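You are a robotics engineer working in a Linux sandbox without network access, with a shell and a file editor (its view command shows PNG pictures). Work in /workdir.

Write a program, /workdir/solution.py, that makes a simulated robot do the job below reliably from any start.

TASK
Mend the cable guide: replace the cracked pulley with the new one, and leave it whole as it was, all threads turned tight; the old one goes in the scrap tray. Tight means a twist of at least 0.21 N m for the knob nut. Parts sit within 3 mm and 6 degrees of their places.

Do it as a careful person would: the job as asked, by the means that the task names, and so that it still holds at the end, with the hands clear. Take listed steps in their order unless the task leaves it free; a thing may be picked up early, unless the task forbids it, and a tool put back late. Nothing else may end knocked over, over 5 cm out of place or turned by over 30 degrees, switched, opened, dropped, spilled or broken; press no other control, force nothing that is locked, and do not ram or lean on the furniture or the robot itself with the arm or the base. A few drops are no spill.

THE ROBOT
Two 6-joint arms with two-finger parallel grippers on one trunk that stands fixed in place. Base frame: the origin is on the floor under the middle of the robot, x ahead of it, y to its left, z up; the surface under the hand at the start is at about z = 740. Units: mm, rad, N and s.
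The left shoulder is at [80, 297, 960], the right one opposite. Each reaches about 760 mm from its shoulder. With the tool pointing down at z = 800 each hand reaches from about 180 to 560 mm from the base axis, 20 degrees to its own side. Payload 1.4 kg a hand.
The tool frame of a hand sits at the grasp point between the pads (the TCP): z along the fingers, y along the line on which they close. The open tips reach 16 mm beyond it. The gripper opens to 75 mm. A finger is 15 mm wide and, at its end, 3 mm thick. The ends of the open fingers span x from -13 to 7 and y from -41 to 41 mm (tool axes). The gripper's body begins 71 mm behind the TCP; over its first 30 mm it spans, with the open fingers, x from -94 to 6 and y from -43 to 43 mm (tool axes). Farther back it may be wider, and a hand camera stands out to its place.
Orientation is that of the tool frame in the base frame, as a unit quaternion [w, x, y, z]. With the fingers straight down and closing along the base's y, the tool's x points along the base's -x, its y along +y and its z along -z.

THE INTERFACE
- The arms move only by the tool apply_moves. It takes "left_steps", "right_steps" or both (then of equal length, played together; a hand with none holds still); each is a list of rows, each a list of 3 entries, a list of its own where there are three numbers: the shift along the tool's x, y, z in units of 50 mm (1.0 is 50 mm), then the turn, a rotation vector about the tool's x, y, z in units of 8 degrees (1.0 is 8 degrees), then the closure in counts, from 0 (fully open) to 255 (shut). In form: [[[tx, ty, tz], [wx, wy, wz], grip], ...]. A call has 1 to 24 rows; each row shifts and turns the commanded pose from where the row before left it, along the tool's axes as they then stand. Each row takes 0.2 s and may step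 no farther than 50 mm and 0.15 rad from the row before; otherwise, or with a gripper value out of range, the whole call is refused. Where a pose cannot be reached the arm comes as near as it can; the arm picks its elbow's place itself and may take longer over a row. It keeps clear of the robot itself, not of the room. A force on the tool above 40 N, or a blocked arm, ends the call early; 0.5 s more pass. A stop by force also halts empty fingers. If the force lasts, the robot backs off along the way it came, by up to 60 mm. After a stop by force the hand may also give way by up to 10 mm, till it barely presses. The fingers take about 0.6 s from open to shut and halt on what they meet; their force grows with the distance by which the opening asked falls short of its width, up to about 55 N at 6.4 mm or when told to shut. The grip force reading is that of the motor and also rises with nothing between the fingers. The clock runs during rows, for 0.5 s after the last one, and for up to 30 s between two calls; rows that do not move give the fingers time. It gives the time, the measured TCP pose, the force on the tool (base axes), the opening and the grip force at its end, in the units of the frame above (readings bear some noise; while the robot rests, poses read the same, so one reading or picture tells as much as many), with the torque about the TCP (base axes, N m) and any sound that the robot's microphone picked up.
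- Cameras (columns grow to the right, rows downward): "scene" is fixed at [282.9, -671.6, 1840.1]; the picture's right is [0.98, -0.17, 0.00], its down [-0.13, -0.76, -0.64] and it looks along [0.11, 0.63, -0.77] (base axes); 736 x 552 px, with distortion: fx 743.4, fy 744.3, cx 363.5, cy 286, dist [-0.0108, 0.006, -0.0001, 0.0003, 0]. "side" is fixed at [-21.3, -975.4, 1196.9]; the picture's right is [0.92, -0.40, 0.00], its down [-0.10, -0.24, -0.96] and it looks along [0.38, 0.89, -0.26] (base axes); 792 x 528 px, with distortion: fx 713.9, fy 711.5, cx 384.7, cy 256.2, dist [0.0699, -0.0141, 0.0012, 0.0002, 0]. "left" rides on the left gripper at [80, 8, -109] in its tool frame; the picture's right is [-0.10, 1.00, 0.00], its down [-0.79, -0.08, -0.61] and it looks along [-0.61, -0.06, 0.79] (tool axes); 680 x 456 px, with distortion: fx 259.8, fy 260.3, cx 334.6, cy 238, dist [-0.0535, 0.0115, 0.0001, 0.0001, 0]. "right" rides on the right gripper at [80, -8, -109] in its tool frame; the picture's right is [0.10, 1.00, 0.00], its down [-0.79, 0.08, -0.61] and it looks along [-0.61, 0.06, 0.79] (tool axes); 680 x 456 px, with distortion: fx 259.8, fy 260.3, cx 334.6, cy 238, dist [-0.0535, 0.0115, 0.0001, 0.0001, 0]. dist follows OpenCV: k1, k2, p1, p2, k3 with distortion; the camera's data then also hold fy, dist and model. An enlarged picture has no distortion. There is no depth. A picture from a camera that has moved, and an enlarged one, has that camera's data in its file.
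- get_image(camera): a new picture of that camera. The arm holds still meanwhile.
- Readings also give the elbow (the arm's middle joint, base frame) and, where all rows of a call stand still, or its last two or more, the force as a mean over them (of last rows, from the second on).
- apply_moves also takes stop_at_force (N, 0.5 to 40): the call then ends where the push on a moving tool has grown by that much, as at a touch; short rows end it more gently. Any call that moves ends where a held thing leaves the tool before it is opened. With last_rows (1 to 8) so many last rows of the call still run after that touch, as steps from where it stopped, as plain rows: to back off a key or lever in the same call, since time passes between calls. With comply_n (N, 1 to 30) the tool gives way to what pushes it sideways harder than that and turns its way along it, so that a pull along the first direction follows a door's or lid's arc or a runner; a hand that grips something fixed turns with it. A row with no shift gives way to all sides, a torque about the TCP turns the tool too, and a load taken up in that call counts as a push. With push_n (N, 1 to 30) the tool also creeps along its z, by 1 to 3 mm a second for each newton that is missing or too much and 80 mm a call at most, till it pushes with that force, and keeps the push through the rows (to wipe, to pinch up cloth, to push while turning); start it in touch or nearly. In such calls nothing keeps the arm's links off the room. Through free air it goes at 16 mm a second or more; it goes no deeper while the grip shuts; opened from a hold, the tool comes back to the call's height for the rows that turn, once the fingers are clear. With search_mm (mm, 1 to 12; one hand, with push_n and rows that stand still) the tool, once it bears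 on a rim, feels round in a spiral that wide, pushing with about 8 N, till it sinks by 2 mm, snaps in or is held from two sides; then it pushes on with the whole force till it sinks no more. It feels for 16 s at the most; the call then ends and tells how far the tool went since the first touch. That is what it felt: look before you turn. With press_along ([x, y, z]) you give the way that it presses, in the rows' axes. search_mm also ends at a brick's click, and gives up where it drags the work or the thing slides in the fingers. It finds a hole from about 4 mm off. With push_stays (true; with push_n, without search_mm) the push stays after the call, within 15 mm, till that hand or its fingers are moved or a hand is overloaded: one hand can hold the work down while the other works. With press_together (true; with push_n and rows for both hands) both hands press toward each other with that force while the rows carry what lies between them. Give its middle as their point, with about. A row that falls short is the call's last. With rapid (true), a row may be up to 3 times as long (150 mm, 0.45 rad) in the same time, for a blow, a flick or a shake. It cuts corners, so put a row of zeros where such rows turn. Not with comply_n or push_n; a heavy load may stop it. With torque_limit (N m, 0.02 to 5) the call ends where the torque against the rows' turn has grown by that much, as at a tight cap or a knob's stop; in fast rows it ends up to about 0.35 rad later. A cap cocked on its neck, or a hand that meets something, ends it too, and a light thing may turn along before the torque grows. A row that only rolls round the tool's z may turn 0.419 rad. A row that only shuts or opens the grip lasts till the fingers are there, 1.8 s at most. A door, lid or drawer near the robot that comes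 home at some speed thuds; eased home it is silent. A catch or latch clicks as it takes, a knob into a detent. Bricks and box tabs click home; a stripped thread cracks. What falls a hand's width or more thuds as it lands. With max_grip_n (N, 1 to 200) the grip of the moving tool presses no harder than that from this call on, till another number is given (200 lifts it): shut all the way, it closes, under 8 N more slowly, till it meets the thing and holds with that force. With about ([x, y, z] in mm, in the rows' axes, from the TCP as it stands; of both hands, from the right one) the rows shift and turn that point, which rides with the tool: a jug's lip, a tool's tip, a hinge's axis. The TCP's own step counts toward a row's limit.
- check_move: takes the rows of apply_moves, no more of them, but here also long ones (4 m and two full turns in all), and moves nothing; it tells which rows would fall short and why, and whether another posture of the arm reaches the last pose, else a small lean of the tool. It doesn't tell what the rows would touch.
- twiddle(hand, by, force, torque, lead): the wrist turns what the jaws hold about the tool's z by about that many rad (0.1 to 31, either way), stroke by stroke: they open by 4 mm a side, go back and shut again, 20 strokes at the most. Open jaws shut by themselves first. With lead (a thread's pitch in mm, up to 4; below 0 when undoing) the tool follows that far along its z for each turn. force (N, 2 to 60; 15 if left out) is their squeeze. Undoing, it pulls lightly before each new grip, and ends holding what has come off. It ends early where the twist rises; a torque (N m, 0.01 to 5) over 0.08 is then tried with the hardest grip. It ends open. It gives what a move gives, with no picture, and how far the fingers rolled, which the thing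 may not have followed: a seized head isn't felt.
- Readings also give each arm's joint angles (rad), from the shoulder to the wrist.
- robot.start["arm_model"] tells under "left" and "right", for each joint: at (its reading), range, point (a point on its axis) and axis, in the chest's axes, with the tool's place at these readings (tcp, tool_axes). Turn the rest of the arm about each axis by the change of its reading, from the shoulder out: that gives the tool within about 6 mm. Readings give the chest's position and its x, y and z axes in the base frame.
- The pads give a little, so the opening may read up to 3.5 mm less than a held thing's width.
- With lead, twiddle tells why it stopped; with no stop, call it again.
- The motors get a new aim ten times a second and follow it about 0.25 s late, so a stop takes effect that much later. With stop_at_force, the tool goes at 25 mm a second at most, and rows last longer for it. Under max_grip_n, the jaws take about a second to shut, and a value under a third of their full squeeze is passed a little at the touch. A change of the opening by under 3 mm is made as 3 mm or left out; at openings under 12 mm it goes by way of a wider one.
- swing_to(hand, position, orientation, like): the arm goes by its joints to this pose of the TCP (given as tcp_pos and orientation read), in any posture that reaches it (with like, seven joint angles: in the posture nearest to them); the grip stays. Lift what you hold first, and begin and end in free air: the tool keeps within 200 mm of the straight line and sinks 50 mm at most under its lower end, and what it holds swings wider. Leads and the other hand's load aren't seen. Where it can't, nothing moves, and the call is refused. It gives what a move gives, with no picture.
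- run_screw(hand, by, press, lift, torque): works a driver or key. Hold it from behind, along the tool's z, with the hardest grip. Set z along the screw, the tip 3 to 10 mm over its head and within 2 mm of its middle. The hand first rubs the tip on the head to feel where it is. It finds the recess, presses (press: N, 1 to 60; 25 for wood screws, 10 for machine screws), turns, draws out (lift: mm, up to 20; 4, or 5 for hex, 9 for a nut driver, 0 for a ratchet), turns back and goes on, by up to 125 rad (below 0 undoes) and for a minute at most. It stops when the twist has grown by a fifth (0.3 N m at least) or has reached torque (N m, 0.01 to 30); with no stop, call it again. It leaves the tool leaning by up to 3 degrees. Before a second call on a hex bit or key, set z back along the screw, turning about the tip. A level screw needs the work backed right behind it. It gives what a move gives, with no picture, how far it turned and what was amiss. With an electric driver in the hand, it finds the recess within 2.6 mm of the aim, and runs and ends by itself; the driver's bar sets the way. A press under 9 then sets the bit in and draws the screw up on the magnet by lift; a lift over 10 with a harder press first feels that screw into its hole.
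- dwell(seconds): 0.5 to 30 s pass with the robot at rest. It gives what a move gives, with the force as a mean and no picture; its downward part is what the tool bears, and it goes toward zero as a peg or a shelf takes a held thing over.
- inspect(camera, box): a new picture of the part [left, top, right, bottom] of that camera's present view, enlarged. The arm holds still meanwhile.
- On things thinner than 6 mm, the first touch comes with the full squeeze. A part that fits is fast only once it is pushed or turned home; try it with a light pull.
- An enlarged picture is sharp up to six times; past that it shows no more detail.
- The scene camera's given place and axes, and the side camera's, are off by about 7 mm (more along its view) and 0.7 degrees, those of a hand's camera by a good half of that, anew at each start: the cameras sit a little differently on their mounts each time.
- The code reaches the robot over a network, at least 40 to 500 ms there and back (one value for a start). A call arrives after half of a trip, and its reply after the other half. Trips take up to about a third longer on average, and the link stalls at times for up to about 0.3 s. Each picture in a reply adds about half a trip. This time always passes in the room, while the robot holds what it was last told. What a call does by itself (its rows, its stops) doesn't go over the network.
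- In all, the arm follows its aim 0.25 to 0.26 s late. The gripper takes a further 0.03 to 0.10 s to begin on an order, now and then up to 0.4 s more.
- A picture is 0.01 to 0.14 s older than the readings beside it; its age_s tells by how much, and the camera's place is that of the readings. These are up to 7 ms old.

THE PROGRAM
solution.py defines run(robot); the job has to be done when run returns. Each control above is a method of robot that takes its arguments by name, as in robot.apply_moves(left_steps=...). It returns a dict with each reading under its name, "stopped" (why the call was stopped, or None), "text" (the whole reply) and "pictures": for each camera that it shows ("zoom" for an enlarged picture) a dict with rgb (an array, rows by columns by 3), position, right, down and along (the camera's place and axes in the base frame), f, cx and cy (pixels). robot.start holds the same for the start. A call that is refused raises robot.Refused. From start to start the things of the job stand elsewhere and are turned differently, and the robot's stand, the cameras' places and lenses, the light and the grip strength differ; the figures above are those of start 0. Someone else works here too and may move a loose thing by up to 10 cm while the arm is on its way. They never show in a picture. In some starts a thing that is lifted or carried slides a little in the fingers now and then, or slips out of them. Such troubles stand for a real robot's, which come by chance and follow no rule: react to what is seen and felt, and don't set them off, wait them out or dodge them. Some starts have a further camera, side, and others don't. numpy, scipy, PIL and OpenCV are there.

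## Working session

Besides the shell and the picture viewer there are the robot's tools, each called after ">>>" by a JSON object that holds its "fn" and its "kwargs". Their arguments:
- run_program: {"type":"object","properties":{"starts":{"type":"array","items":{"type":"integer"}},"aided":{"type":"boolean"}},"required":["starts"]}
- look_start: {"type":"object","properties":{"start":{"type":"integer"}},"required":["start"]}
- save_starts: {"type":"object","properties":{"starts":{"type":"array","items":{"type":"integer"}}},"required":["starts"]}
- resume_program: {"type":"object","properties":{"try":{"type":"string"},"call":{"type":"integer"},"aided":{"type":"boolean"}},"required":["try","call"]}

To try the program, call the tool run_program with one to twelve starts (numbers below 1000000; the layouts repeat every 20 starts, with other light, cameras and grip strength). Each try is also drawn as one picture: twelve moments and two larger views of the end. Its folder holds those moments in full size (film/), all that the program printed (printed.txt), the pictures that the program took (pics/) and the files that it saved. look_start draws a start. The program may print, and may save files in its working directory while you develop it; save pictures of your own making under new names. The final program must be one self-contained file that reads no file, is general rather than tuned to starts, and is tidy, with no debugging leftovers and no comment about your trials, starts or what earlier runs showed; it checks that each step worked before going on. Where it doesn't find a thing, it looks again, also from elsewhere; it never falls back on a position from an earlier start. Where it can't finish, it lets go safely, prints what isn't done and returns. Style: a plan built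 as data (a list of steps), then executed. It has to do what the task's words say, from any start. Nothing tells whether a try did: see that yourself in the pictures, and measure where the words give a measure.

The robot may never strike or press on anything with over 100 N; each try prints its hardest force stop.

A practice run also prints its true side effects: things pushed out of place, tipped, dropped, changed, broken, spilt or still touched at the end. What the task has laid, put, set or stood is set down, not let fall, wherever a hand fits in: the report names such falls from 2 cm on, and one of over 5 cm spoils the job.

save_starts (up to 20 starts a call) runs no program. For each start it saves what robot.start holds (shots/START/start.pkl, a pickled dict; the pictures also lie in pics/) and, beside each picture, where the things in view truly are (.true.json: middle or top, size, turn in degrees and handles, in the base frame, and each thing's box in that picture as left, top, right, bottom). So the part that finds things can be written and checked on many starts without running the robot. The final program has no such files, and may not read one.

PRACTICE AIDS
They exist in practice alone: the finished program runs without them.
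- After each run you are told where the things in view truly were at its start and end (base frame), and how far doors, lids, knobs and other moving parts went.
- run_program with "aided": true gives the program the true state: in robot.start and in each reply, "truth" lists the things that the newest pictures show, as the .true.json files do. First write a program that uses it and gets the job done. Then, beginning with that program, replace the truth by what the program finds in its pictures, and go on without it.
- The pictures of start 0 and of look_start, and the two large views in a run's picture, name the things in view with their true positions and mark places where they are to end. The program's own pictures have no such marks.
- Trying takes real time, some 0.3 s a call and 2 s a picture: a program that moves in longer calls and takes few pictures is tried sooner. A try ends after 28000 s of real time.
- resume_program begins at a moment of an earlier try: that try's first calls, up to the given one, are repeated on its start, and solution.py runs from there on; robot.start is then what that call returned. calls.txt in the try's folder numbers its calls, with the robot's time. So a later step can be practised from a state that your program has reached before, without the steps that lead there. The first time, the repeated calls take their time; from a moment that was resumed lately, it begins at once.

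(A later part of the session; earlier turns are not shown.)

```bash
cd /workdir/runs && ls && cat 014_start0/log.txt | cut -c1-170 | head -330
```

```text
002_start0
003_start0
003_start5
004_start4
005_start0
006_start4
007_start4
008_start14
008_start4
008_start6
008_start9
009_start4
009_start9
010_start4
010_start9
011_start0
011_start12
011_start4
011_start9
012_start0
012_start1
012_start12
012_start15
012_start4
012_start9
013_start15
013_start4
013_start9
014_start0
014_start1
014_start12
014_start14
014_start15
014_start4
014_start5
014_start6
014_start9
015_start1
016_start1
017_start0
017_start14
017_start9
018_start0
018_start14
018_start9
019_start0
019_start14
019_start9
   0    0 start 0
   0    0 STEP 0 find_guide wall 0
   0    0   guide [array([  0.91,  65.13, 118.76,   0.  ]), array([ 0.73, 53.63, 90.03,  0.  ]), array([  0.6 ,  67.04, 136.  ,   0.  ])]
   1    5   (tray) [522.0, -165.0, 768.0] -90.0
   3    0   fingers 0.93 121 [-0.31 -2.55  0.65  0.    0.    0.  ]
   4    0   look 0.84 337 [ 7.9 -3.1 -2.3] [1.1 2.7 0. ] [0.5 0.5 0.3]
   6    0   look 0.80 316 [ 1.5 -0.4 -1.1] [ 0.3 -0.2 -0.1] [0.3 0.3 0.2]
   8    0   look 0.81 358 [ 1.6 -1.8  0.5] [-0.2  0.1 -0.1] [0.3 0.3 0.3]
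   8    0 STEP 1 find new pulley wall 31
  10    0   look 0.87 308 [ 5.8 -3.3 -2.6] [-0.9  0.2  0.5] [0.5 0.4 0.7]
  11    0   sight new pulley [(0.91, array([562., 439.]), (0.3, 0.38)), (0.55, array([555., 437.]), (0.2, 0.37)), (0.37, array([557., 432.]), (0.18, 0.36)), (0.36, array(
  13    0   locate new pulley 0.83 163 [562.1 440.7 755.1] tilt 0.3 like 0.97 (0.13, 0.36)
  13    0 STEP 2 search_tray wall 50
  15    0   look 0.85 298 [-0.4 -2.6 -0.5] [-0.1  0.  -0.1] [0.5 0.4 0.7]
  16    0   tray [[   0.34  -10.36 -138.08   -1.57]]
  19    0   fingers 0.94 119 [-1.6   2.6   0.76  0.    0.    0.  ]
  20    0   look 0.74 363 [  7.8 -13.4  -2.7] [-2.1  1.1 -1.5] [0.7 0.6 0.7]
  22    0   look 0.81 382 [ 1.4 -1.5  0. ] [ 0.   0.3 -0.3] [0.3 0.2 0.3]
  24    0   look 0.76 271 [ 0.6 -2.7 -2.2] [-0.5 -0.3  0.1] [0.5 0.5 0.5]
  26    0   look 0.79 366 [ 0.3 -0.2 -3. ] [ 0.7  0.3 -0.3] [0.5 0.3 0.6]
  27    0   tray [[ 0.9  24.16 10.36  0.  ]]
  27    0 STEP 3 unscrew left nut wall 105
  31    0   look 0.83 327 [1.4 0.7 1.1] [-0.3 -0.6 -0.1] [0.3 0.2 0.3]
  32    0   gauge left nut 0.74 92 [0.  0.3 0.2] tilt 0.8 yaw -18
  34    0   look 0.83 271 [-0.5  1.1  0.8] [-0.1  0.   0.1] [0.2 0.2 0.2]
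  37   84   stroke 0 run 0.9 28.0 [-0.14  0.23  0.16] [482.0, 171.0, 808.0] 111.0 0 F [482.0, 115.0, 785.0] 0
  43   99   stroke 1 run 1.6 28.0 [-0.21 -0.39  0.12] [481.0, 171.0, 809.0] -48.0 0 F [482.0, 115.0, 785.0] 0
  48  113   stroke 2 run 2.3 28.0 [-0.08 -0.02  0.09] [482.0, 171.0, 809.0] 154.0 0 F [482.0, 115.0, 785.0] 0
  51    0   look 0.80 282 [ 1.3  0.1 -0.1] [ 0.1  0.  -0.2] [0.2 0.2 0.2]
  52    0   gauge left nut 0.75 113 [-0.2  0.1  2.1] tilt 0.1 yaw -62
  54  126   stroke 3 run 2.8 28.5 [-0.06  0.17  0.1 ] [481.0, 171.0, 810.0] -4.0 0 F [482.0, 115.0, 785.0] 0
  58  138   stroke 4 run 3.5 28.0 [-0.13 -0.02  0.15] [481.0, 171.0, 811.0] -162.0 0 F [482.0, 115.0, 785.0] 0
  64  153   stroke 5 run 4.2 28.0 [-0.04  0.18  0.12] [481.0, 171.0, 811.0] 40.0 0 F [482.0, 115.0, 785.0] 0
  67    0   look 0.81 266 [-0.2  0.6 -0.3] [ 0.1  0.2 -0.2] [0.2 0.2 0.3]
  68    0   gauge left nut 0.76 114 [-0.   0.1  4.3] tilt 0.3 yaw -32
  71  168   stroke 6 run 5.0 28.2 [-0.09 -0.04  0.11] [481.0, 171.0, 812.0] -118.0 0 F [481.0, 115.0, 785.0] 0
  76  181   stroke 7 run 5.7 28.2 [-0.12 -0.1   0.11] [481.0, 171.0, 813.0] 84.0 0 F [481.0, 115.0, 785.0] 0
  80  193   stroke 8 run 6.4 27.8 [-0.09  0.18  0.14] [481.0, 171.0, 814.0] -75.0 0 F [481.0, 115.0, 785.0] 0
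  83    0   look 0.73 250 [ 1.1 -0.1 -0.5] [-0.3  0.1 -0.2] [0.3 0.2 0.3]
  84    0   gauge left nut 0.77 112 [-0.4  0.4  6.1] tilt 0.1 yaw -3
  88  210   stroke 9 run 6.8 28.0 [-0.09  0.1   0.11] [481.0, 171.0, 814.0] 128.0 0 F [481.0, 115.0, 785.0] 0
  93  224   stroke 10 run 7.5 28.2 [0.01 0.1  0.1 ] [481.0, 171.0, 815.0] -30.0 1 F [481.0, 115.0, 785.0] 0
  97  236   stroke 11 run 8.2 28.2 [ 0.06 -0.05  0.12] [481.0, 171.0, 815.0] 173.0 1 F [481.0, 115.0, 785.0] 0
 100    0   look 0.74 252 [0.5 0.4 0.2] [-0.2  0.1 -0.1] [0.3 0.2 0.3]
 101    0   gauge left nut 0.80 112 [-0.2  0.1  7.8] tilt 0.0 yaw 29
 104  250   stroke 12 run 8.9 28.0 [-0.09  0.13  0.07] [481.0, 171.0, 815.0] 13.0 1 F [481.0, 115.0, 785.0] 0
 106  253   pull [ 0.1 -0.8  4.1] [ 0.   1.4 -4.9] [481.0, 171.0, 816.0] 13.0 1 F [481.0, 115.0, 785.0] 0
 107    0   look 0.75 197 [-0.1  1.5 -1.5] [0.1 0.1 0. ] [0.3 0.2 0.3]
 108    0   gauge left nut 0.76 94 [-0.  -0.4  9.4] tilt 0.9 yaw 13
 110    0   load left nut 0.75 94 [ 3.  0. 19.] [-0.3 -2.8  0.5] [ 0.7 -0.4 12.5] 27.8
 110    0 STEP 4 set_aside left nut wall 644
 110    0   carry [97. 97. 97. 97. 97. 97. 97. 90. 81. 74. 60. 46. 41. 34. 33. 37.]
 112    0   look 0.66 339 [-1.9 -1.2  1.6] [-0.   0.1 -0.1] [0.2 0.2 0.2]
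 113    0   load left nut 0.77 94 [ 3.2  0.  18.8] [-0.2  0.   0.2] [-0.2 -0.  -0.2] 27.8
 115  271   set down [-0.5  0.5 -0.5]
 118    0   locate left nut 0.68 111 [505.2 239.6 755. ] tilt 0.1 like 0.85 (-0.94, 0.3)
 118    0 STEP 5 unscrew right nut wall 688
 122    0   look 0.78 249 [-1.5 -0.   0.1] [ 0.4  0.1 -0.2] [0.2 0.2 0.2]
 123    0   gauge right nut 0.72 112 [0.3 0.  0.4] tilt 0.7 yaw -18
 125    0   look 0.77 246 [1.5 0.7 1.2] [ 0.2 -0.1 -0.1] [0.2 0.2 0.2]
 128  296   TROUBLE the fingers did not close on the right nut
 133    0   look 0.76 249 [-1.9 -1.6 -2.1] [-0.1 -0.2  0.7] [0.2 0.2 0.2]
 134    0   gauge right nut 0.71 111 [0.1 0.1 0.6] tilt 0.4 yaw -19
 136    0   look 0.77 245 [ 0.3 -0.9  1.9] [ 0.1 -0.3  0.3] [0.2 0.2 0.2]
 139  316   stroke 0 run 1.3 27.8 [-0.14 -0.24  0.15] [483.0, 59.0, 808.0] 111.0 0 F [483.0, 115.0, 785.0] 0
 143  328   stroke 1 run 2.0 28.5 [-0.1  -0.01  0.11] [482.0, 59.0, 809.0] -47.0 0 F [482.0, 115.0, 785.0] 0
 148  341   stroke 2 run 2.7 28.0 [-0.14 -0.03  0.12] [482.0, 59.0, 809.0] 153.0 0 F [482.0, 115.0, 785.0] 0
 151    0   look 0.80 236 [ 1.7  1.5 -0.2] [ 0.1 -0.4 -0.3] [0.2 0.2 0.2]
 152    0   gauge right nut 0.74 112 [0.1 0.1 2.3] tilt 0.6 yaw 8
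 156  357   stroke 3 run 3.0 28.0 [-0.02  0.07  0.14] [482.0, 59.0, 810.0] -5.0 0 F [482.0, 115.0, 785.0] 0
 162  372   stroke 4 run 3.7 28.5 [-0.08 -0.02  0.13] [481.0, 59.0, 811.0] -164.0 0 F [482.0, 115.0, 785.0] 0
 168  387   stroke 5 run 4.3 28.2 [-0.06  0.15  0.15] [481.0, 59.0, 811.0] 37.0 0 F [482.0, 115.0, 785.0] 0
 171    0   look 0.79 247 [ 0.3  0.5 -0.2] [0.  0.  0.2] [0.2 0.2 0.2]
 172    0   gauge right nut 0.74 112 [0.  0.2 4.3] tilt 0.7 yaw 37
 175  402   stroke 6 run 5.0 28.0 [-0.21 -0.28  0.11] [481.0, 59.0, 812.0] -122.0 0 F [482.0, 115.0, 785.0] 0
 179  414   stroke 7 run 5.7 28.0 [-0.05  0.05  0.1 ] [481.0, 59.0, 813.0] 82.0 0 F [482.0, 115.0, 785.0] 0
 184  428   stroke 8 run 6.4 28.5 [-0.23 -0.22  0.14] [481.0, 59.0, 814.0] -77.0 0 F [482.0, 115.0, 785.0] 0
 187    0   look 0.77 221 [-0.1 -0.3 -0.5] [ 0.1  0.1 -0. ] [0.2 0.2 0.2]
 188    0   gauge right nut 0.77 113 [0.3 0.1 6.5] tilt 1.0 yaw -5
 191  443   stroke 9 run 7.2 28.0 [-0.17 -0.02  0.13] [481.0, 59.0, 814.0] 123.0 0 F [482.0, 115.0, 785.0] 0
 195  455   stroke 10 run 7.9 27.8 [0.03 0.11 0.1 ] [481.0, 59.0, 815.0] -35.0 1 F [482.0, 115.0, 785.0] 0
 199  467   stroke 11 run 8.6 28.5 [0.06 0.1  0.11] [481.0, 59.0, 815.0] 164.0 0 F [482.0, 115.0, 785.0] 0
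 201  470   pull [-0.8 -0.2 -0.3] [-1.4  2.2 -4.9] [482.0, 59.0, 820.0] 164.0 0 F [482.0, 115.0, 785.0] 0
 202    0   look 0.74 262 [ 0.6  2.3 -2.1] [0.1 0.4 0.4] [0.3 0.2 0.4]
 203    0   gauge right nut 0.76 97 [ 0.1 -0.5 13.2] tilt 0.1 yaw 20
 205    0   load right nut 0.76 96 [ 1.7  0.1 20.8] [-1.  -2.9  0.4] [  0.4  -0.4 -52.1] 28.2
 205    0 STEP 6 set_aside right nut wall 1241
 205    0   carry [97. 97. 97. 97. 97. 97. 97. 93. 93. 86. 81. 74. 60. 46. 41. 37. 37. 37. 39.]
 207    0   look 0.75 123 [-3.6 -0.7 -0. ] [ 0.   0.3 -0.5] [0.4 0.2 0.3]
 208    0   load right nut 0.81 96 [ 2.   0.  20.5] [-0.3  0.1  0.2] [ 0.   0.1 -0.1] 28.2
 208    0   TROUBLE the left hand cannot get at the right nut
 211    0   look 0.74 152 [-0.7  0.9 -1.5] [0.2 0.3 0. ] [0.4 0.2 0.2]
 212    0   load right nut 0.81 96 [ 2.   0.  20.4] [-0.1  0.1  0.1] [0.1 0.  0.1] 28.2
 214  498   set down [-1.2  0.3  1.6]
 217    0   locate right nut 0.75 112 [479.6 -29.4 752.8] tilt 0.3 like 0.88 (-1.01, 0.35)
 217    0 STEP 7 set_aside cover bar wall 1306
 220    0   look 0.70 368 [ 0.2 -1.5  2.1] [-0.4 -0.1  0.2] [0.2 0.2 0.2]
 222    0   look 0.68 341 [ 0.1 -1.2  0.1] [-0.2 -0.   0. ] [0.2 0.2 0.2]
 225  519   at grasp [ 0.4 -0.  -0.4]
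 228    0   load cover bar 0.67 218 [ 1.3 -0.1 18.1] [-0.1 -0.2  0.3] [-0.1  0.1 -0.5] 33.0
 228    0   carry [99. 97. 97. 90. 76. 62. 48. 36.]
 230    0   look 0.72 443 [ 0.2 -0.2 -0.4] [-0.2  0.2  0.1] [0.2 0.2 0.3]
 231    0   load cover bar 0.72 219 [ 1.3 -0.1 18.1] [-0.1 -0.   0. ] [0.1 0.1 0.1] 33.0
 233  533   set down [ 0.8 -0.2 -0.5]
 236    0   locate cover bar 0.82 235 [389.7 108.5 753. ] tilt 0.1 like 0.88 (-0.06, 0.41)
 236    0 STEP 8 set_aside collar wall 1374
 239    0   look 0.71 540 [1.3 3.2 0.3] [-0.1  0.3  0.5] [0.2 0.2 0.2]
 241    0   look 0.65 498 [-0.9 -2.6  0.2] [ 0.1 -0.1 -0.3] [0.2 0.2 0.2]
 246  556   at grasp [ 1.3 -1.  -0.2]
 249    0   load collar 0.68 97 [-1.   0.1 18.9] [ 0.4 -0.1  0. ] [-0.1  0.2  0. ] 20.5
 249    0   carry [81. 81. 90. 97. 97. 90. 76. 62. 48. 34. 36.]
 251    0   look 0.66 265 [-0.2  0.4 -0.4] [ 0.1  0.1 -0. ] [0.4 0.2 0.3]
 252    0   load collar 0.81 96 [-0.9  0.  18.8] [-0.1  0.   0.1] [-0.1 -0.   0. ] 20.5
 254  572   set down [-1.4 -1.2  0. ]
 257    0   locate collar 0.84 135 [430.8 -26.  753.7] tilt 0.1 like 0.82 (-0.36, -0.58)
 257    0 STEP 9 scrap cracked pulley wall 1475
 262    0   look 0.66 498 [1.6 2.5 1.9] [0.  0.4 0.5] [0.2 0.2 0.2]
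 264    0   look 0.60 460 [ 1.5  0.1 -0. ] [-0.3  0.2  0. ] [0.2 0.2 0.2]
 267  606   at grasp [-0.9  0.  -0.6]
 270    0   load cracked pulley 0.58 150 [ 3.1  0.1 18. ] [0.6 1.1 1.8] [ 0.4  0.1 -0. ] 50.8
 270    0   carry [86. 93. 93. 93. 93. 93. 93. 86. 72. 58. 49. 49. 54. 61. 61. 61. 61. 61. 61. 66.]
 273    0   tray [[ 0.57 -6.9   0.    0.  ]]
 275    0   tray [[ 0.56  0.   -1.73  0.  ]]
 277    0   load cracked pulley 0.69 150 [ 3.   0.1 18.1] [ 0.1  0.1 -0. ] [ 0.1 -0.1  0. ] 50.8
 279  629   set down [-3.4 -0.8 -3.7]
 282    0   locate cracked pulley 0.67 169 [ 514.8 -175.1  760.8] tilt 0.2 like 0.91 (-0.5, 0.02)
 282    0 STEP 10 mount new pulley wall 1577
 286    0   locate new pulley 0.88 163 [561.4 440.3 754.9] tilt 0.4 like 0.98 (0.44, 0.36)
 288    0   locate new pulley 0.89 163 [559.6 443.1 754.9] tilt 0.5 like 1.00 (0.32, 0.35)
 291  657   at grasp [0.9 0.2 0.4]
 294    0   load new pulley 0.83 143 [ 1.2 -0.  18. ] [-0.8 -0.3  0.5] [-0.  0.  0.] 50.8
 295    0   load new pulley 0.83 143 [ 1.2 -0.  18. ] [-0.  -0.   0.1] [-0.  0. -0.] 50.8
 295    0   held [-0.6 -0.2  1.9] 10.8
 295    0   carry [35. 33. 33. 33. 33. 33. 33. 33. 33. 34. 42. 49. 49. 49. 62. 76. 90. 97. 97. 97. 97. 97. 97. 90.]
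 298    0   look 0.66 378 [ 0.4 -0.4  0.6] [-0.3  0.1 -0.2] [0.2 0.2 0.2]
 300    0   look 0.66 375 [-0.6 -0.3 -0.7] [ 0.1  0.1 -0. ] [0.2 0.2 0.2]
 301    0   load new pulley 0.71 143 [ 1.2 -0.1 18. ] [-0. -0. -0.] [ 0.   0.1 -0. ] 50.8
 301    0   align [1.1 0.5 0.4] [-0.2 -0.2  0. ]
 308    0   look 0.67 367 [ 0.1  0.2 -0.4] [0.1 0.1 0.1] [0.2 0.2 0.2]
 308    0   align [-0.1 -0.1  0.2] [-0.3 -0.  -0.1]
 309  688   down 37.3 [-1.6  0.3 -1.4] [-0.8 -0.4  4.3]
 310  690   down 31.299999999999997 [-1.8  0.5 -6.8] [2.  0.9 7.2]
 311    0   look 0.69 355 [ 0.2 -0.1  1.3] [ 0.2 -0.  -0.1] [0.2 0.2 0.2]
 312    0   load new pulley 0.72 143 [ 1.2 -0.1 18. ] [-0.  0.  0.] [ 0.  0. -0.] 50.8
 312    0   on top 0.5365978741796908 [-1.7  0.5 -0.5]
 315    0   look 0.68 353 [-0.4 -0.3 -1.9] [ 0.   0.2 -0.1] [0.2 0.2 0.2]
 316    0   load new pulley 0.72 143 [ 1.2 -0.1 18. ] [0. 0. 0.] [ 0. -0. -0.] 50.8
 316    0   align [-1.6  0.8  1.3] [-0.1  0.1 -0.1]
 321    0   look 0.69 361 [0.1 0.4 0.4] [0.1 0.1 0.1] [0.2 0.2 0.2]
 321    0   align [-0.6  0.  -0.7] [-0.2 -0.2 -0.1]
 326    0   look 0.68 363 [ 0.1  0.1 -0.3] [-0.  -0.1  0. ] [0.2 0.2 0.2]
 326    0   align [-0.7 -0.  -1.1] [-0.2 -0.2 -0. ]
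 330    0   look 0.67 360 [0.2 0.3 0.1] [ 0. -0. -0.] [0.2 0.2 0.2]
 330    0   align [-0.8 -0.  -0.9] [-0.1 -0.2 -0. ]
 337    0   look 0.68 372 [ 0.  -0.3  0.1] [-0. -0. -0.] [0.2 0.2 0.2]
 337    0   align [ 1.3 -0.2  0.8] [-0.1 -0.6  0. ]
 344  741   down 37.3 [-0.1 -0.5  2.6] [ 7.5 -3.   0.5]
 345  742   down 31.299999999999997 [-0.1 -0.8 -1.6] [-1.1  0.3  3.7]
 346  747   down 0.0 [ 1.1 -0.5  0.4] [0.4 0.6 5.4]
 349    0   look 0.64 557 [-0.3  0.2 -1.2] [-0.2  0.1  0.1] [0.2 0.2 0.2]
 350    0   gauge new pulley 0.87 128 [-0.2  0.2  0.1] tilt 0.4 yaw -0
 350    0 STEP 11 mount collar wall 1830
 353    0   look 0.71 319 [ 0.8 -0.1  1.7] [-0.2 -0.3  0.2] [0.3 0.3 0.3]
 354    0   locate collar 0.84 134 [431.3 -25.  752.1] tilt 0.2 like 0.78 (-0.39, -0.59)
 356    0   look 0.64 254 [-0.7 -0.4  1.2] [ 0.2 -0.2 -0.2] [0.4 0.2 0.3]
 357    0   locate collar 0.86 135 [430.3 -24.9 752.8] tilt 0.2 like 0.76 (-0.42, -0.59)
 359  769   at grasp [-0.2  0.1 -0.8]
 362    0   load collar 0.78 97 [ 2.  -0.  18.6] [-0.3  0.2  0.7] [-0.1 -0.2  0. ] 20.5
 363    0   load collar 0.78 97 [ 2.2 -0.  18.5] [-0.1  0.1  0.1] [ 0.1  0.1 -0. ] 20.5
 363    0   held [ 0.2 -0.   2.6] 10.7
 363    0   carry [34. 44. 58. 72. 86. 93. 97. 97. 93. 86. 81.]
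 365    0   look 0.67 495 [ 1.5  2.3 -0.1] [-0.   0.1  0.3] [0.2 0.2 0.2]
 367    0   look 0.67 494 [-0.9 -2.2  0.2] [-0.   0.  -0.3] [0.2 0.2 0.2]
 368    0   load collar 0.70 98 [ 2.1 -0.  18.6] [ 0.1 -0.  -0.1] [-0.   0.1  0. ] 20.5
 368    0   align [-1.9  1.8 -0.9] [0.1 0.2 0.2]
 372    0   look 0.67 489 [-0.9 -0.3 -1.4] [0.  0.3 0. ] [0.2 0.2 0.2]
 372    0   align [0.1 0.9 0.1] [-0.1 -0.1 -0.1]
 374    0   look 0.67 489 [-0.1  0.1 -0.1] [-0.   0.1  0. ] [0.2 0.2 0.2]
 374    0   align [-0.3  0.2  0.1] [-0.3 -0.  -0.2]
 375  796   down 19.299999999999997 [ 0.5 -0.1  1.5] [ 6. -4.  1.]
 376  798   down 13.299999999999997 [-0.6  0.4 -1.1] [-3.   1.5  2. ]
 377  800   down 0.0 [-0.2  0.6  1.5] [ 2.5 -1.8  5.7]
 380    0   look 0.68 537 [ 0.7  2.1 -1.2] [0.1 0.1 0.2] [0.2 0.2 0.2]
 381    0   gauge collar 0.82 90 [ 0.2 -0.2  0.1] tilt 0.6 yaw 0
 381    0 STEP 12 mount cover bar wall 1952
 384    0   look 0.74 498 [ 0.4 -0.5  1.6] [-0.3 -0.1 -0.3] [0.2 0.2 0.2]
 385    0   locate cover bar 0.79 236 [388.8 108.6 752.5] tilt 0.2 like 0.82 (-0.14, 0.41)
 387    0   look 0.70 375 [ 0.4  0.3 -0.1] [ 0.2 -0.3 -0.1] [0.2 0.2 0.3]
 388    0   locate cover bar 0.80 237 [388.7 108.5 752.7] tilt 0.3 like 0.89 (-0.03, 0.42)
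 393  827   at grasp [ 0.2  0.2 -1.3]
 396    0   load cover bar 0.72 218 [ 2.  -0.1 18.8] [-0.1  0.1  0.6] [ 0.   0.1 -0.2] 33.0
 397    0   load cover bar 0.71 217 [ 2.1 -0.1 18.7] [-0.   0.1  0. ] [-0.   0.1 -0. ] 33.0
 397    0   held [ 0.1 -0.1  2.8] 11.2
 397    0   carry [34. 48. 62. 76. 90. 97. 97. 97.]
 399    0   look 0.75 251 [ 0.5 -1.7  0.5] [ 0.   0.6 -0.1] [0.5 0.3 0.3]
 401    0   look 0.77 248 [ 0.3 -1.2 -0.5] [ 0.2  0.6 -0.1] [0.5 0.3 0.3]
 402    0   load cover bar 0.67 217 [ 2.2 -0.1 18.5] [0.  0.1 0.2] [ 0.1  0.3 -0.1] 33.0
 402    0   align [-0.8  3.1  0.1] [-0.   0.   0.5]
 406    0   look 0.78 227 [ 2.4 -0.2 -0.7] [0.2 1.4 0. ] [0.8 0.4 0.3]
 406    0   align [-0.7 -0.5  0.2] [-0.2 -0.4 -0.3]
 411    0   look 0.79 226 [ 1.8  0.2 -0.2] [0.2 1.6 0.1] [0.8 0.4 0.3]
 411    0   align [ 0.8 -1.1  1.3] [ 0.1 -0.2 -0.2]
 417    0   look 0.78 230 [ 1.9 -0.9 -0.4] [ 0.2  1.5 -0.1] [0.8 0.4 0.3]
 417    0   align [-0.1  0.2 -1.1] [ 0.1 -0.2 -0.2]
 418  862   down 25.0 [-0.3  0.3 -0.2] [-0.1  0.6  2. ]
 419  864   down 19.0 [-1.3  1.  -2.3] [ 0.7 -0.7  3.5]
 420  868   down 0.0 [0.4 0.2 0.9] [-3.3  1.6  2.7]
 423    0   look 0.63 369 [-1.   0.1 -0.6] [-0.4 -0.7  0. ] [0.2 0.2 0.2]
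 424    0   gauge cover bar 0.70 160 [-0.4 -0.4 -0.9] tilt 0.4 yaw 0
 424    0 STEP 13 mount left nut wall 2113
 427    0   look 0.69 361 [-0.2  2.4  2.9] [ 0.1 -0.5  0.6] [0.2 0.2 0.3]
 428    0   locate left nut 0.69 111 [502.2 239.4 753.5] tilt 0.5 like 0.88 (-0.91, 0.31)
 430    0   look 0.67 359 [-0.3 -1.5  0.7] [ 0.  -0.2 -0. ] [0.2 0.2 0.2]
 431    0   locate left nut 0.73 112 [502.  239.7 753.9] tilt 0.4 like 0.68 (-1.14, 0.27)
 436  897   at grasp [-0.8 -0.7 -1.1]
 439    0   load left nut 0.78 97 [ 3.2  0.  21.2] [-0.6  0.1  0.2] [ 0.1 -0.1  0.1] 27.8
 440    0   load left nut 0.79 97 [ 3.2  0.  21.1] [-0.1  0.   0.1] [ 0. -0. -0.] 27.8
 440    0   held [0.3 0.7 5.4] 10.5
 440    0   carry [48. 62. 76. 90. 97. 97. 97.]
 442    0   look 0.69 358 [-0.6  0.4 -1.4] [ 0.   0.3 -0.1] [0.3 0.2 0.3]
 444    0   look 0.69 322 [1.1 0.7 1. ] [ 0.2 -0.   0.1] [0.3 0.2 0.3]
 445    0   load left nut 0.78 97 [ 3.5  0.  20.8] [-0.3  0.1  0.3] [ 0.   0.1 -0.3] 27.8
 445    0   align [-2.8 -3.1 -0.3] [-0.1 -0.1 -0.2]
 452    0   look 0.70 314 [-0.4 -1.  -0.9] [ 0.1  0.2 -0.1] [0.3 0.2 0.3]
 452    0   align [2.1 0.2 0.3] [-0.4 -0.8  0.1]
 458    0   look 0.70 314 [-0.2 -0.1  0. ] [ 0.  0. -0.] [0.3 0.2 0.3]
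 458    0   align [0.2 0.2 0.2] [-0.5 -0.4  0.1]
 459  934   down 17.0 [-1.9  1.6 -2. ] [ 8.1 -4.2 -1.7]
 460  936   down 11.0 [-2.   1.7 -6.4] [-0.1 -0.7  7.2]
 461    0   look 0.69 302 [ 0.2 -0.2  1.7] [ 0.  0. -0.] [0.3 0.2 0.3]
 462    0   load left nut 0.79 97 [ 3.6  0.  20.7] [-0.1  0.   0.1] [ 0.   0.1 -0.1] 27.8
 462    0   on top 0.46285784293570487 [-2.2  1.8 -0.5]
 465    0   look 0.69 314 [-0.1  0.3 -1.5] [0.1 0.  0. ] [0.3 0.2 0.3]
 466    0   load left nut 0.78 97 [ 3.6  0.  20.6] [-0.  0.  0.] [ 0.   0.1 -0. ] 27.8
 466    0   align [0.7 0.5 2.6] [-0.1 -0.2  0. ]
 473    0   look 0.70 314 [-0.1  0.  -0.2] [ 0.1  0.  -0. ] [0.3 0.2 0.3]
 473    0   align [0.  0.4 0.5] [-0.1 -0.2  0. ]
 474  956   down 17.0 [-1.7  0.6 -1.1] [ 4.  -1.5  1.9]
 475  958   down 11.0 [-1.9  0.9 -6.4] [1.2 0.2 8.5]
 476    0   look 0.70 301 [ 0.2 -0.   1.6] [ 0.1  0.  -0. ] [0.3 0.2 0.3]
 477    0   load left nut 0.79 97 [ 3.6  0.  20.7] [ 0.  0. -0.] [ 0.1  0.  -0. ] 27.8
 477    0   on top 0.3677281333365272 [-2.5  1.1 -0.4]
 480    0   look 0.70 322 [ 0.4 -0.1 -0.1] [-0.  -0.1  0. ] [0.3 0.2 0.3]
 481    0   load left nut 0.80 97 [ 3.6  0.  20.7] [0. 0. 0.] [ 0.   0.  -0.1] 27.8
 481    0   align [-1.8  0.8  0.3] [-0.1 -0.   0.1]
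 488    0   look 0.70 317 [-0.9  0.2 -1.5] [-0.   0.2  0. ] [0.3 0.2 0.3]
 488    0   align [-1.2  0.8  0.1] [-0.2  0.   0. ]
 493    0   look 0.71 320 [ 0.3 -0.4  0.1] [-0.1  0.  -0. ] [0.3 0.2 0.3]
 493    0   align [-1.1  0.8  0.1] [-0.2 -0.  -0. ]
 500    0   look 0.70 315 [ 0.1  0.2 -0. ] [0.1 0.  0. ] [0.3 0.2 0.3]
 500    0   align [ 1.  -0.8  0. ] [-0.6 -0.4  0.1]
 506    0   look 0.70 318 [-0.1  0.1 -0. ] [ 0.   0.  -0.1] [0.3 0.2 0.3]
 506    0   align [-0.4 -0.1 -0.2] [-0.4 -0.1  0. ]
 507 1003   down 17.0 [1.4 0.3 2.5] [ 1.1 -0.8 -0.5]
 508 1005   down 11.0 [1.  0.3 0.2] [ 0.7 -0.8  2.6]
 509 1007   down 7.5 [ 1.5 -0.1  0.2] [ 0.8 -1.8  5.8]
 512    0   look 0.68 301 [ 0.8  0.4 -0.3] [ 0.1  0.  -0.1] [0.3 0.3 0.3]
 513    0   gauge left nut 0.76 111 [-0.4  0.2  8.1] tilt 0.6 yaw -19
 513    0 STEP 14 tighten left nut wall 2405
 516    0   look 0.65 200 [ 0.7 -0.2  0.3] [-0.  -0.3 -0.2] [0.3 0.3 0.3]
 517    0   gauge left nut 0.78 112 [-0.1 -0.2  7.6] tilt 0.4 yaw -19
 519    0   look 0.69 199 [ 0.3 -0.7  1.5] [ 0.1 -0.2 -0.2] [0.3 0.2 0.3]
 522 1033   stroke 0 rise 7.6 28.5 [-0.07 -0.05 -0.14] [481.0, 172.0, 814.0] 69.0 0 F [481.0, 116.0, 785.0] 0
 527 1047   stroke 1 rise 6.9 28.0 [ 0.03 -0.02 -0.13] [481.0, 172.0, 813.0] -133.0 0 F [481.0, 116.0, 785.0] 0
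 532 1060   stroke 2 rise 6.2 28.5 [ 0.03  0.13 -0.14] [481.0, 172.0, 813.0] 25.0 0 F [481.0, 116.0, 785.0] 0
 535    0   look 0.72 198 [ 2.   1.9 -1. ] [ 0.5 -0.6  0.3] [0.3 0.2 0.3]
 536    0   gauge left nut 0.79 114 [ 0.  -0.1  5.3] tilt 0.1 yaw -47
 539 1076   stroke 3 rise 5.3 28.5 [ 0.04 -0.09 -0.13] [481.0, 172.0, 812.0] -175.0 0 F [481.0, 116.0, 785.0] 0
 543 1088   stroke 4 rise 4.6 28.0 [ 0.09  0.05 -0.12] [481.0, 172.0, 811.0] -16.0 0 F [481.0, 116.0, 785.0] 0
 548 1102   stroke 5 rise 3.9 28.5 [ 0.04  0.04 -0.09] [481.0, 172.0, 811.0] 142.0 0 F [481.0, 116.0, 785.0] 0
 551    0   look 0.73 198 [-0.6  0.1 -0.5] [ 0.4 -0.2  0. ] [0.3 0.2 0.3]
 552    0   gauge left nut 0.81 112 [ 0.  -0.1  3. ] tilt 0.4 yaw -2
 555 1115   (tray) [522.0, -164.0, 768.0] -90.0
 556 1119   stroke 6 rise 3.0 28.5 [-0.02 -0.09 -0.15] [481.0, 172.0, 810.0] -58.0 0 F [481.0, 116.0, 785.0] 0
 562 1134   stroke 7 rise 2.3 28.0 [ 0.02 -0.02 -0.1 ] [481.0, 172.0, 809.0] 105.0 0 F [481.0, 116.0, 785.0] 0
 565    0   look 0.72 198 [ 0.4 -0.5 -0.1] [ 0.3 -0.3  0.1] [0.3 0.2 0.3]
 566    0   gauge left nut 0.78 112 [-0.1  0.1  1.4] tilt 0.1 yaw 33
 569 1150   stroke 8 rise 1.4 28.5 [ 0.05 -0.01 -0.13] [481.0, 172.0, 808.0] -98.0 0 F [481.0, 116.0, 785.0] 0
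 572    0   look 0.70 227 [-0.6 -0.4  0.5] [ 0.2 -0.   0. ] [0.2 0.2 0.3]
 573    0   gauge left nut 0.77 112 [0.  0.1 1.1] tilt 0.1 yaw 47
 577 1163   twist 78 0.17 28.0 [-7.8  3.2  0.8] [481.0, 172.0, 809.0] -101.0 0 F [481.0, 116.0, 785.0] 0
 578 1165   twist 64 -0.11 28.0 [10.9 -2.7 -2. ] [481.0, 172.0, 809.0] -116.0 0 F [481.0, 116.0, 785.0] 0
 579 1167   twist 50 -0.10 28.0 [12.4 -3.3 -1.3] [481.0, 172.0, 809.0] -130.0 0 F [481.0, 116.0, 786.0] 0
 580 1169   twist 36 -0.02 28.0 [ 8.9 -2.8 -1.9] [481.0, 172.0, 809.0] -144.0 0 F [481.0, 116.0, 786.0] 0
 581 1172   twist 22 -0.07 28.0 [ 5.5 -0.5  1.3] [481.0, 172.0, 808.0] -158.0 0 F [481.0, 116.0, 785.0] 0
 582 1174   twist 8 -0.07 28.0 [12.5 -3.3 -2.9] [481.0, 172.0, 808.0] -172.0 0 F [481.0, 116.0, 785.0] 0
 583 1176   twist -6 0.04 28.0 [12.4 -4.3 -2.2] [481.0, 172.0, 808.0] 174.0 0 F [481.0, 116.0, 785.0] 0
 584 1178   twist -20 -0.07 28.0 [-10.1   3.2  -0.1] [481.0, 172.0, 808.0] 160.0 0 F [481.0, 116.0, 785.0] 0
 585 1180   twist -34 0.04 28.0 [13.5 -3.9 -2. ] [481.0, 172.0, 808.0] 146.0 0 F [481.0, 116.0, 785.0] 0
 586 1182   twist -48 -0.02 28.0 [0.2 0.6 0.2] [481.0, 172.0, 808.0] 132.0 0 F [481.0, 116.0, 785.0] 0
 587 1184   twist -62 -0.03 28.0 [-7.2  2.7 -3.1] [481.0, 172.0, 808.0] 118.0 0 F [481.0, 116.0, 785.0] 0
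 588 1186   twist -76 -0.03 28.0 [-7.1  3.1 -0.2] [481.0, 172.0, 808.0] 104.0 0 F [481.0, 116.0, 785.0] 0
 589 1188   twist -90 0.01 28.0 [-3.4  2.3 -3.2] [481.0, 172.0, 808.0] 90.0 0 F [481.0, 116.0, 786.0] 0
 590 1191   twist -104 -0.01 28.0 [-9.   3.9 -0.1] [481.0, 172.0, 808.0] 76.0 0 F [481.0, 116.0, 785.0] 0
 591 1193   twist -118 0.06 28.0 [-2.4  1.3 -2.9] [481.0, 172.0, 808.0] 62.0 0 F [481.0, 116.0, 786.0] 0
 591 1193   stroke 9 rise 1.1 28.0 [-0.11  0.13  0.05] [481.0, 172.0, 808.0] 62.0 0 F [481.0, 116.0, 786.0] 0
 594    0   look 0.71 226 [0.2 0.1 0.3] [ 0.1 -0.   0. ] [0.2 0.2 0.3]
 595    0   gauge left nut 0.78 113 [-0.2  0.   0.4] tilt 0.5 yaw -9
 597 1203   twist 78 -0.04 27.8 [ 8.4 -3.4  2.8] [481.0, 172.0, 808.0] 58.0 0 F [481.0, 116.0, 786.0] 0
 598 1205   twist 64 -0.13 27.8 [ 4.8 -1.4  6.5] [481.0, 172.0, 808.0] 43.0 0 F [481.0, 116.0, 785.0] 0
 599 1208   twist 50 -0.12 27.8 [13.3 -3.  -0.5] [481.0, 172.0, 808.0] 29.0 0 F [481.0, 116.0, 786.0] 0
 600 1210   twist 36 -0.09 27.8 [ 1.1 -0.5  5.8] [480.0, 172.0, 808.0] 16.0 0 F [481.0, 116.0, 786.0] 0
 601 1212   twist 22 -0.11 27.8 [ 9.6 -3.   2.2] [481.0, 172.0, 808.0] 1.0 0 F [481.0, 116.0, 785.0] 0
 602 1214   twist 8 -0.10 27.8 [ 6.2 -3.4  2.7] [481.0, 172.0, 808.0] -12.0 0 F [481.0, 116.0, 785.0] 0
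 603 1216   twist -6 -0.09 27.8 [ 3.5 -0.6  7.2] [481.0, 172.0, 807.0] -26.0 0 F [481.0, 116.0, 785.0] 0
 604 1218   twist -20 -0.01 27.8 [ 3.1 -1.2  5.1] [481.0, 172.0, 807.0] -40.0 0 F [481.0, 116.0, 785.0] 0
 605 1220   twist -34 -0.02 27.8 [0.9 0.  5.9] [481.0, 172.0, 807.0] -54.0 0 F [481.0, 116.0, 785.0] 0
 606 1222   twist -48 -0.07 27.8 [0.3 0.1 5.9] [481.0, 172.0, 807.0] -68.0 0 F [481.0, 116.0, 785.0] 0
 607 1224   twist -62 -0.06 27.8 [-6.5  2.   1.1] [481.0, 172.0, 807.0] -81.0 0 F [481.0, 116.0, 785.0] 0
 608 1226   twist -76 0.14 27.8 [-11.6   3.2   1.1] [481.0, 172.0, 807.0] -94.0 0 F [481.0, 116.0, 785.0] 0
 609 1229   twist -90 0.28 27.5 [-11.9   3.8   0.4] [481.0, 172.0, 807.0] -105.0 0 F [481.0, 116.0, 785.0] 0
 610 1230   twist -96 0.39 27.5 [-8.   2.6  1.6] [481.0, 172.0, 807.0] -108.0 0 F [481.0, 116.0, 785.0] 0
 611 1232   twist -100 0.52 27.5 [-8.8  2.8  0.4] [482.0, 171.0, 807.0] -111.0 0 F [482.0, 115.0, 785.0] 0
 611 1232   stroke 10 rise 0.4 27.5 [0.   0.12 0.51] [482.0, 171.0, 807.0] -111.0 0 F [482.0, 115.0, 785.0] 0
 614    0   look 0.68 355 [-3.9 -1.5 -1. ] [-0.8  0.1  0.2] [0.2 0.2 0.3]
 615    0   gauge left nut 0.71 112 [0.2 0.4 0.6] tilt 0.3 yaw -39
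 615    0 STEP 15 mount right nut wall 3305
 618    0   look 0.64 200 [ 1.3  2.8 -0. ] [-0.2  0.4  0.3] [0.3 0.2 0.2]
 619    0   locate right nut 0.76 112 [480.5 -30.1 752.5] tilt 0.4 like 0.85 (-1.05, 0.34)
 621    0   look 0.73 140 [0.6 0.4 2.6] [ 0.   0.2 -0.4] [0.4 0.2 0.3]
 622    0   locate right nut 0.75 112 [480.2 -30.1 752.8] tilt 0.3 like 0.77 (-1.14, 0.32)
 627 1260   at grasp [-3.2  1.4 -2.7]
 630    0   load right nut 0.80 105 [ 8.1 -0.1 22.6] [-0.4  0.2  0.8] [-0.3 -0.1  0.2] 28.0
 631    0   load right nut 0.82 104 [ 8.2 -0.1 22.3] [-0.2  0.1  0.2] [-0.1  0.1 -0. ] 28.0
 631    0   held [-2.7  4.6  7.6] 11.9
 633    0   look 0.74 135 [-1.3 -0.1 -1.9] [ 0.1  0.3 -0.3] [0.4 0.2 0.2]
 634    0   load right nut 0.82 103 [ 8.3 -0.1 22.2] [-0.1  0.1  0.1] [ 0.   0.1 -0.1] 28.0
 636 1275   set down [-0.9  1.9 -2.2]
 639    0   locate right nut 0.76 112 [480.  -31.9 753.3] tilt 0.3 like 0.90 (-0.99, 0.36)
 642    0   look 0.69 147 [ 1.8 -0.4  1.6] [-0.2 -0.1  0.4] [0.3 0.2 0.2]
```

```bash
cd /workdir/runs && sed -n 124,131p 014_start0/calls.txt | cut -c1-400; grep -h "no frame\|TROUBLE\|!!\|##" 014_*/log.txt 012_*/log.txt | cut -c1-200; python3 - <<'E'
import glob,re,numpy as np
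for f in sorted(glob.glob('/workdir/runs/014_*/log.txt')):
    t=open(f).read()
    s=np.array([float(x) for x in re.findall(r'look (0\.\d+)',t)])
    g=np.array([float(x) for x in re.findall(r'gauge [a-z ]+ (0\.\d+)',t)])
    l=np.array([float(x) for x in re.findall(r'load [a-z ]+ (0\.\d+)',t)])
    o=np.array([float(x) for x in re.findall(r'locate [a-z ]+ (0\.\d+)',t)])
    print(f[-22:],len(s),np.sort(s)[:4],np.sort(g)[:3],np.sort(l)[:3],np.sort(o)[:3])
E
```

```text
124 290.2 s apply_moves
125 290.4 s inspect
126 292.6 s apply_moves
127 294.1 s apply_moves
128 296.1 s apply_moves
129 297.6 s apply_moves
130 300.1 s apply_moves
131 301.7 s apply_moves
 128  296   TROUBLE the fingers did not close on the right nut
 208    0   TROUBLE the left hand cannot get at the right nut
 270  563   TROUBLE the fingers did not close on the new pulley
 285  581   TROUBLE the fingers did not close on the new pulley
 297  604   !! apply_moves stopped in row 4 (right hand): the force on the tool passed its limit at 41 N (the readings are from after the stop); the commanded pose is now the measured one
 298  605   !! apply_moves stopped in row 5 (right hand): the force on the tool passed its limit at 50 N (the readings are from after the stop); the commanded pose is now the measured one
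 299  607   TROUBLE the fingers did not close on the new pulley
 300  608   !! apply_moves stopped in row 3 (right hand): the arm was blocked (hand on something outside); the commanded pose is now the measured one
 303  614   !! apply_moves stopped in row 12 (right hand): the force on the tool passed its limit at 40 N (the readings are from after the stop); the commanded pose is now the measured one
 303  614   TROUBLE the right arm was stopped: stopped in row 12 (right hand): the force on the tool passed its limit at 40 N (the readings are from after the stop); the commanded pose is now the meas
 308    0   TROUBLE the new pulley is not where it was
 638 1082   TROUBLE the left nut does not go onto its peg
  52  123   !! apply_moves stopped in row 14 (left hand): the held thing left the tool; the commanded pose is now the measured one
  52  123   TROUBLE the left arm was stopped: stopped in row 14 (left hand): the held thing left the tool; the commanded pose is now the measured one
  87  200   !! apply_moves stopped in row 14 (left hand): the held thing left the tool; the commanded pose is now the measured one
  87  200   TROUBLE the left arm was stopped: stopped in row 14 (left hand): the held thing left the tool; the commanded pose is now the measured one
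 115  260   !! apply_moves stopped in row 13 (left hand): the held thing left the tool; the commanded pose is now the measured one
 115  260   TROUBLE the left arm was stopped: stopped in row 13 (left hand): the held thing left the tool; the commanded pose is now the measured one
 140  316   !! apply_moves stopped in row 16 (left hand): the held thing left the tool; the commanded pose is now the measured one
 140  316   TROUBLE the left arm was stopped: stopped in row 16 (left hand): the held thing left the tool; the commanded pose is now the measured one
 177  398   !! apply_moves stopped in row 14 (left hand): the held thing left the tool; the commanded pose is now the measured one
 177  398   TROUBLE the left arm was stopped: stopped in row 14 (left hand): the held thing left the tool; the commanded pose is now the measured one
  10    0   no frame 0.23 312
  15    0   no frame 0.23 366
 178    0   no frame 0.58 302
 269    0   TROUBLE the new pulley is not where it was
 537 1136   TROUBLE the cover bar does not go onto its peg
 217  449   !! apply_moves stopped in row 6 (left hand): the held thing left the tool; the commanded pose is now the measured one
 230  559   !! apply_moves stopped in row 6 (left hand): the held thing left the tool; the commanded pose is now the measured one
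uns/014_start0/log.txt 104 [0.6  0.63 0.64 0.64] [0.7  0.71 0.71] [0.58 0.67 0.67] [0.67 0.68 0.69]
uns/014_start1/log.txt 31 [0.64 0.65 0.65 0.66] [0.66 0.74 0.76] [0.65 0.66 0.69] [0.65 0.73 0.73]
ns/014_start12/log.txt 107 [0.62 0.64 0.66 0.66] [0.68 0.69 0.7 ] [0.64 0.64 0.66] [0.69 0.72 0.75]
ns/014_start14/log.txt 133 [0.6  0.61 0.61 0.61] [0.66 0.67 0.67] [0.62 0.62 0.63] [0.65 0.69 0.74]
ns/014_start15/log.txt 16 [0.71 0.72 0.72 0.72] [0.68 0.7  0.71] [] []
uns/014_start4/log.txt 127 [0.6  0.63 0.64 0.64] [0.68 0.68 0.68] [0.56 0.56 0.57] [0.12 0.69 0.71]
uns/014_start5/log.txt 32 [0.68 0.68 0.68 0.69] [0.69 0.69 0.69] [0.74 0.75 0.76] [0.75 0.76 0.79]
uns/014_start6/log.txt 27 [0.7  0.7  0.7  0.71] [0.71 0.73 0.74] [0.8  0.82 0.83] [0.74 0.74 0.75]
uns/014_start9/log.txt 118 [0.59 0.59 0.61 0.61] [0.67 0.67 0.69] [0.63 0.64 0.64] [0.73 0.74 0.74]
```

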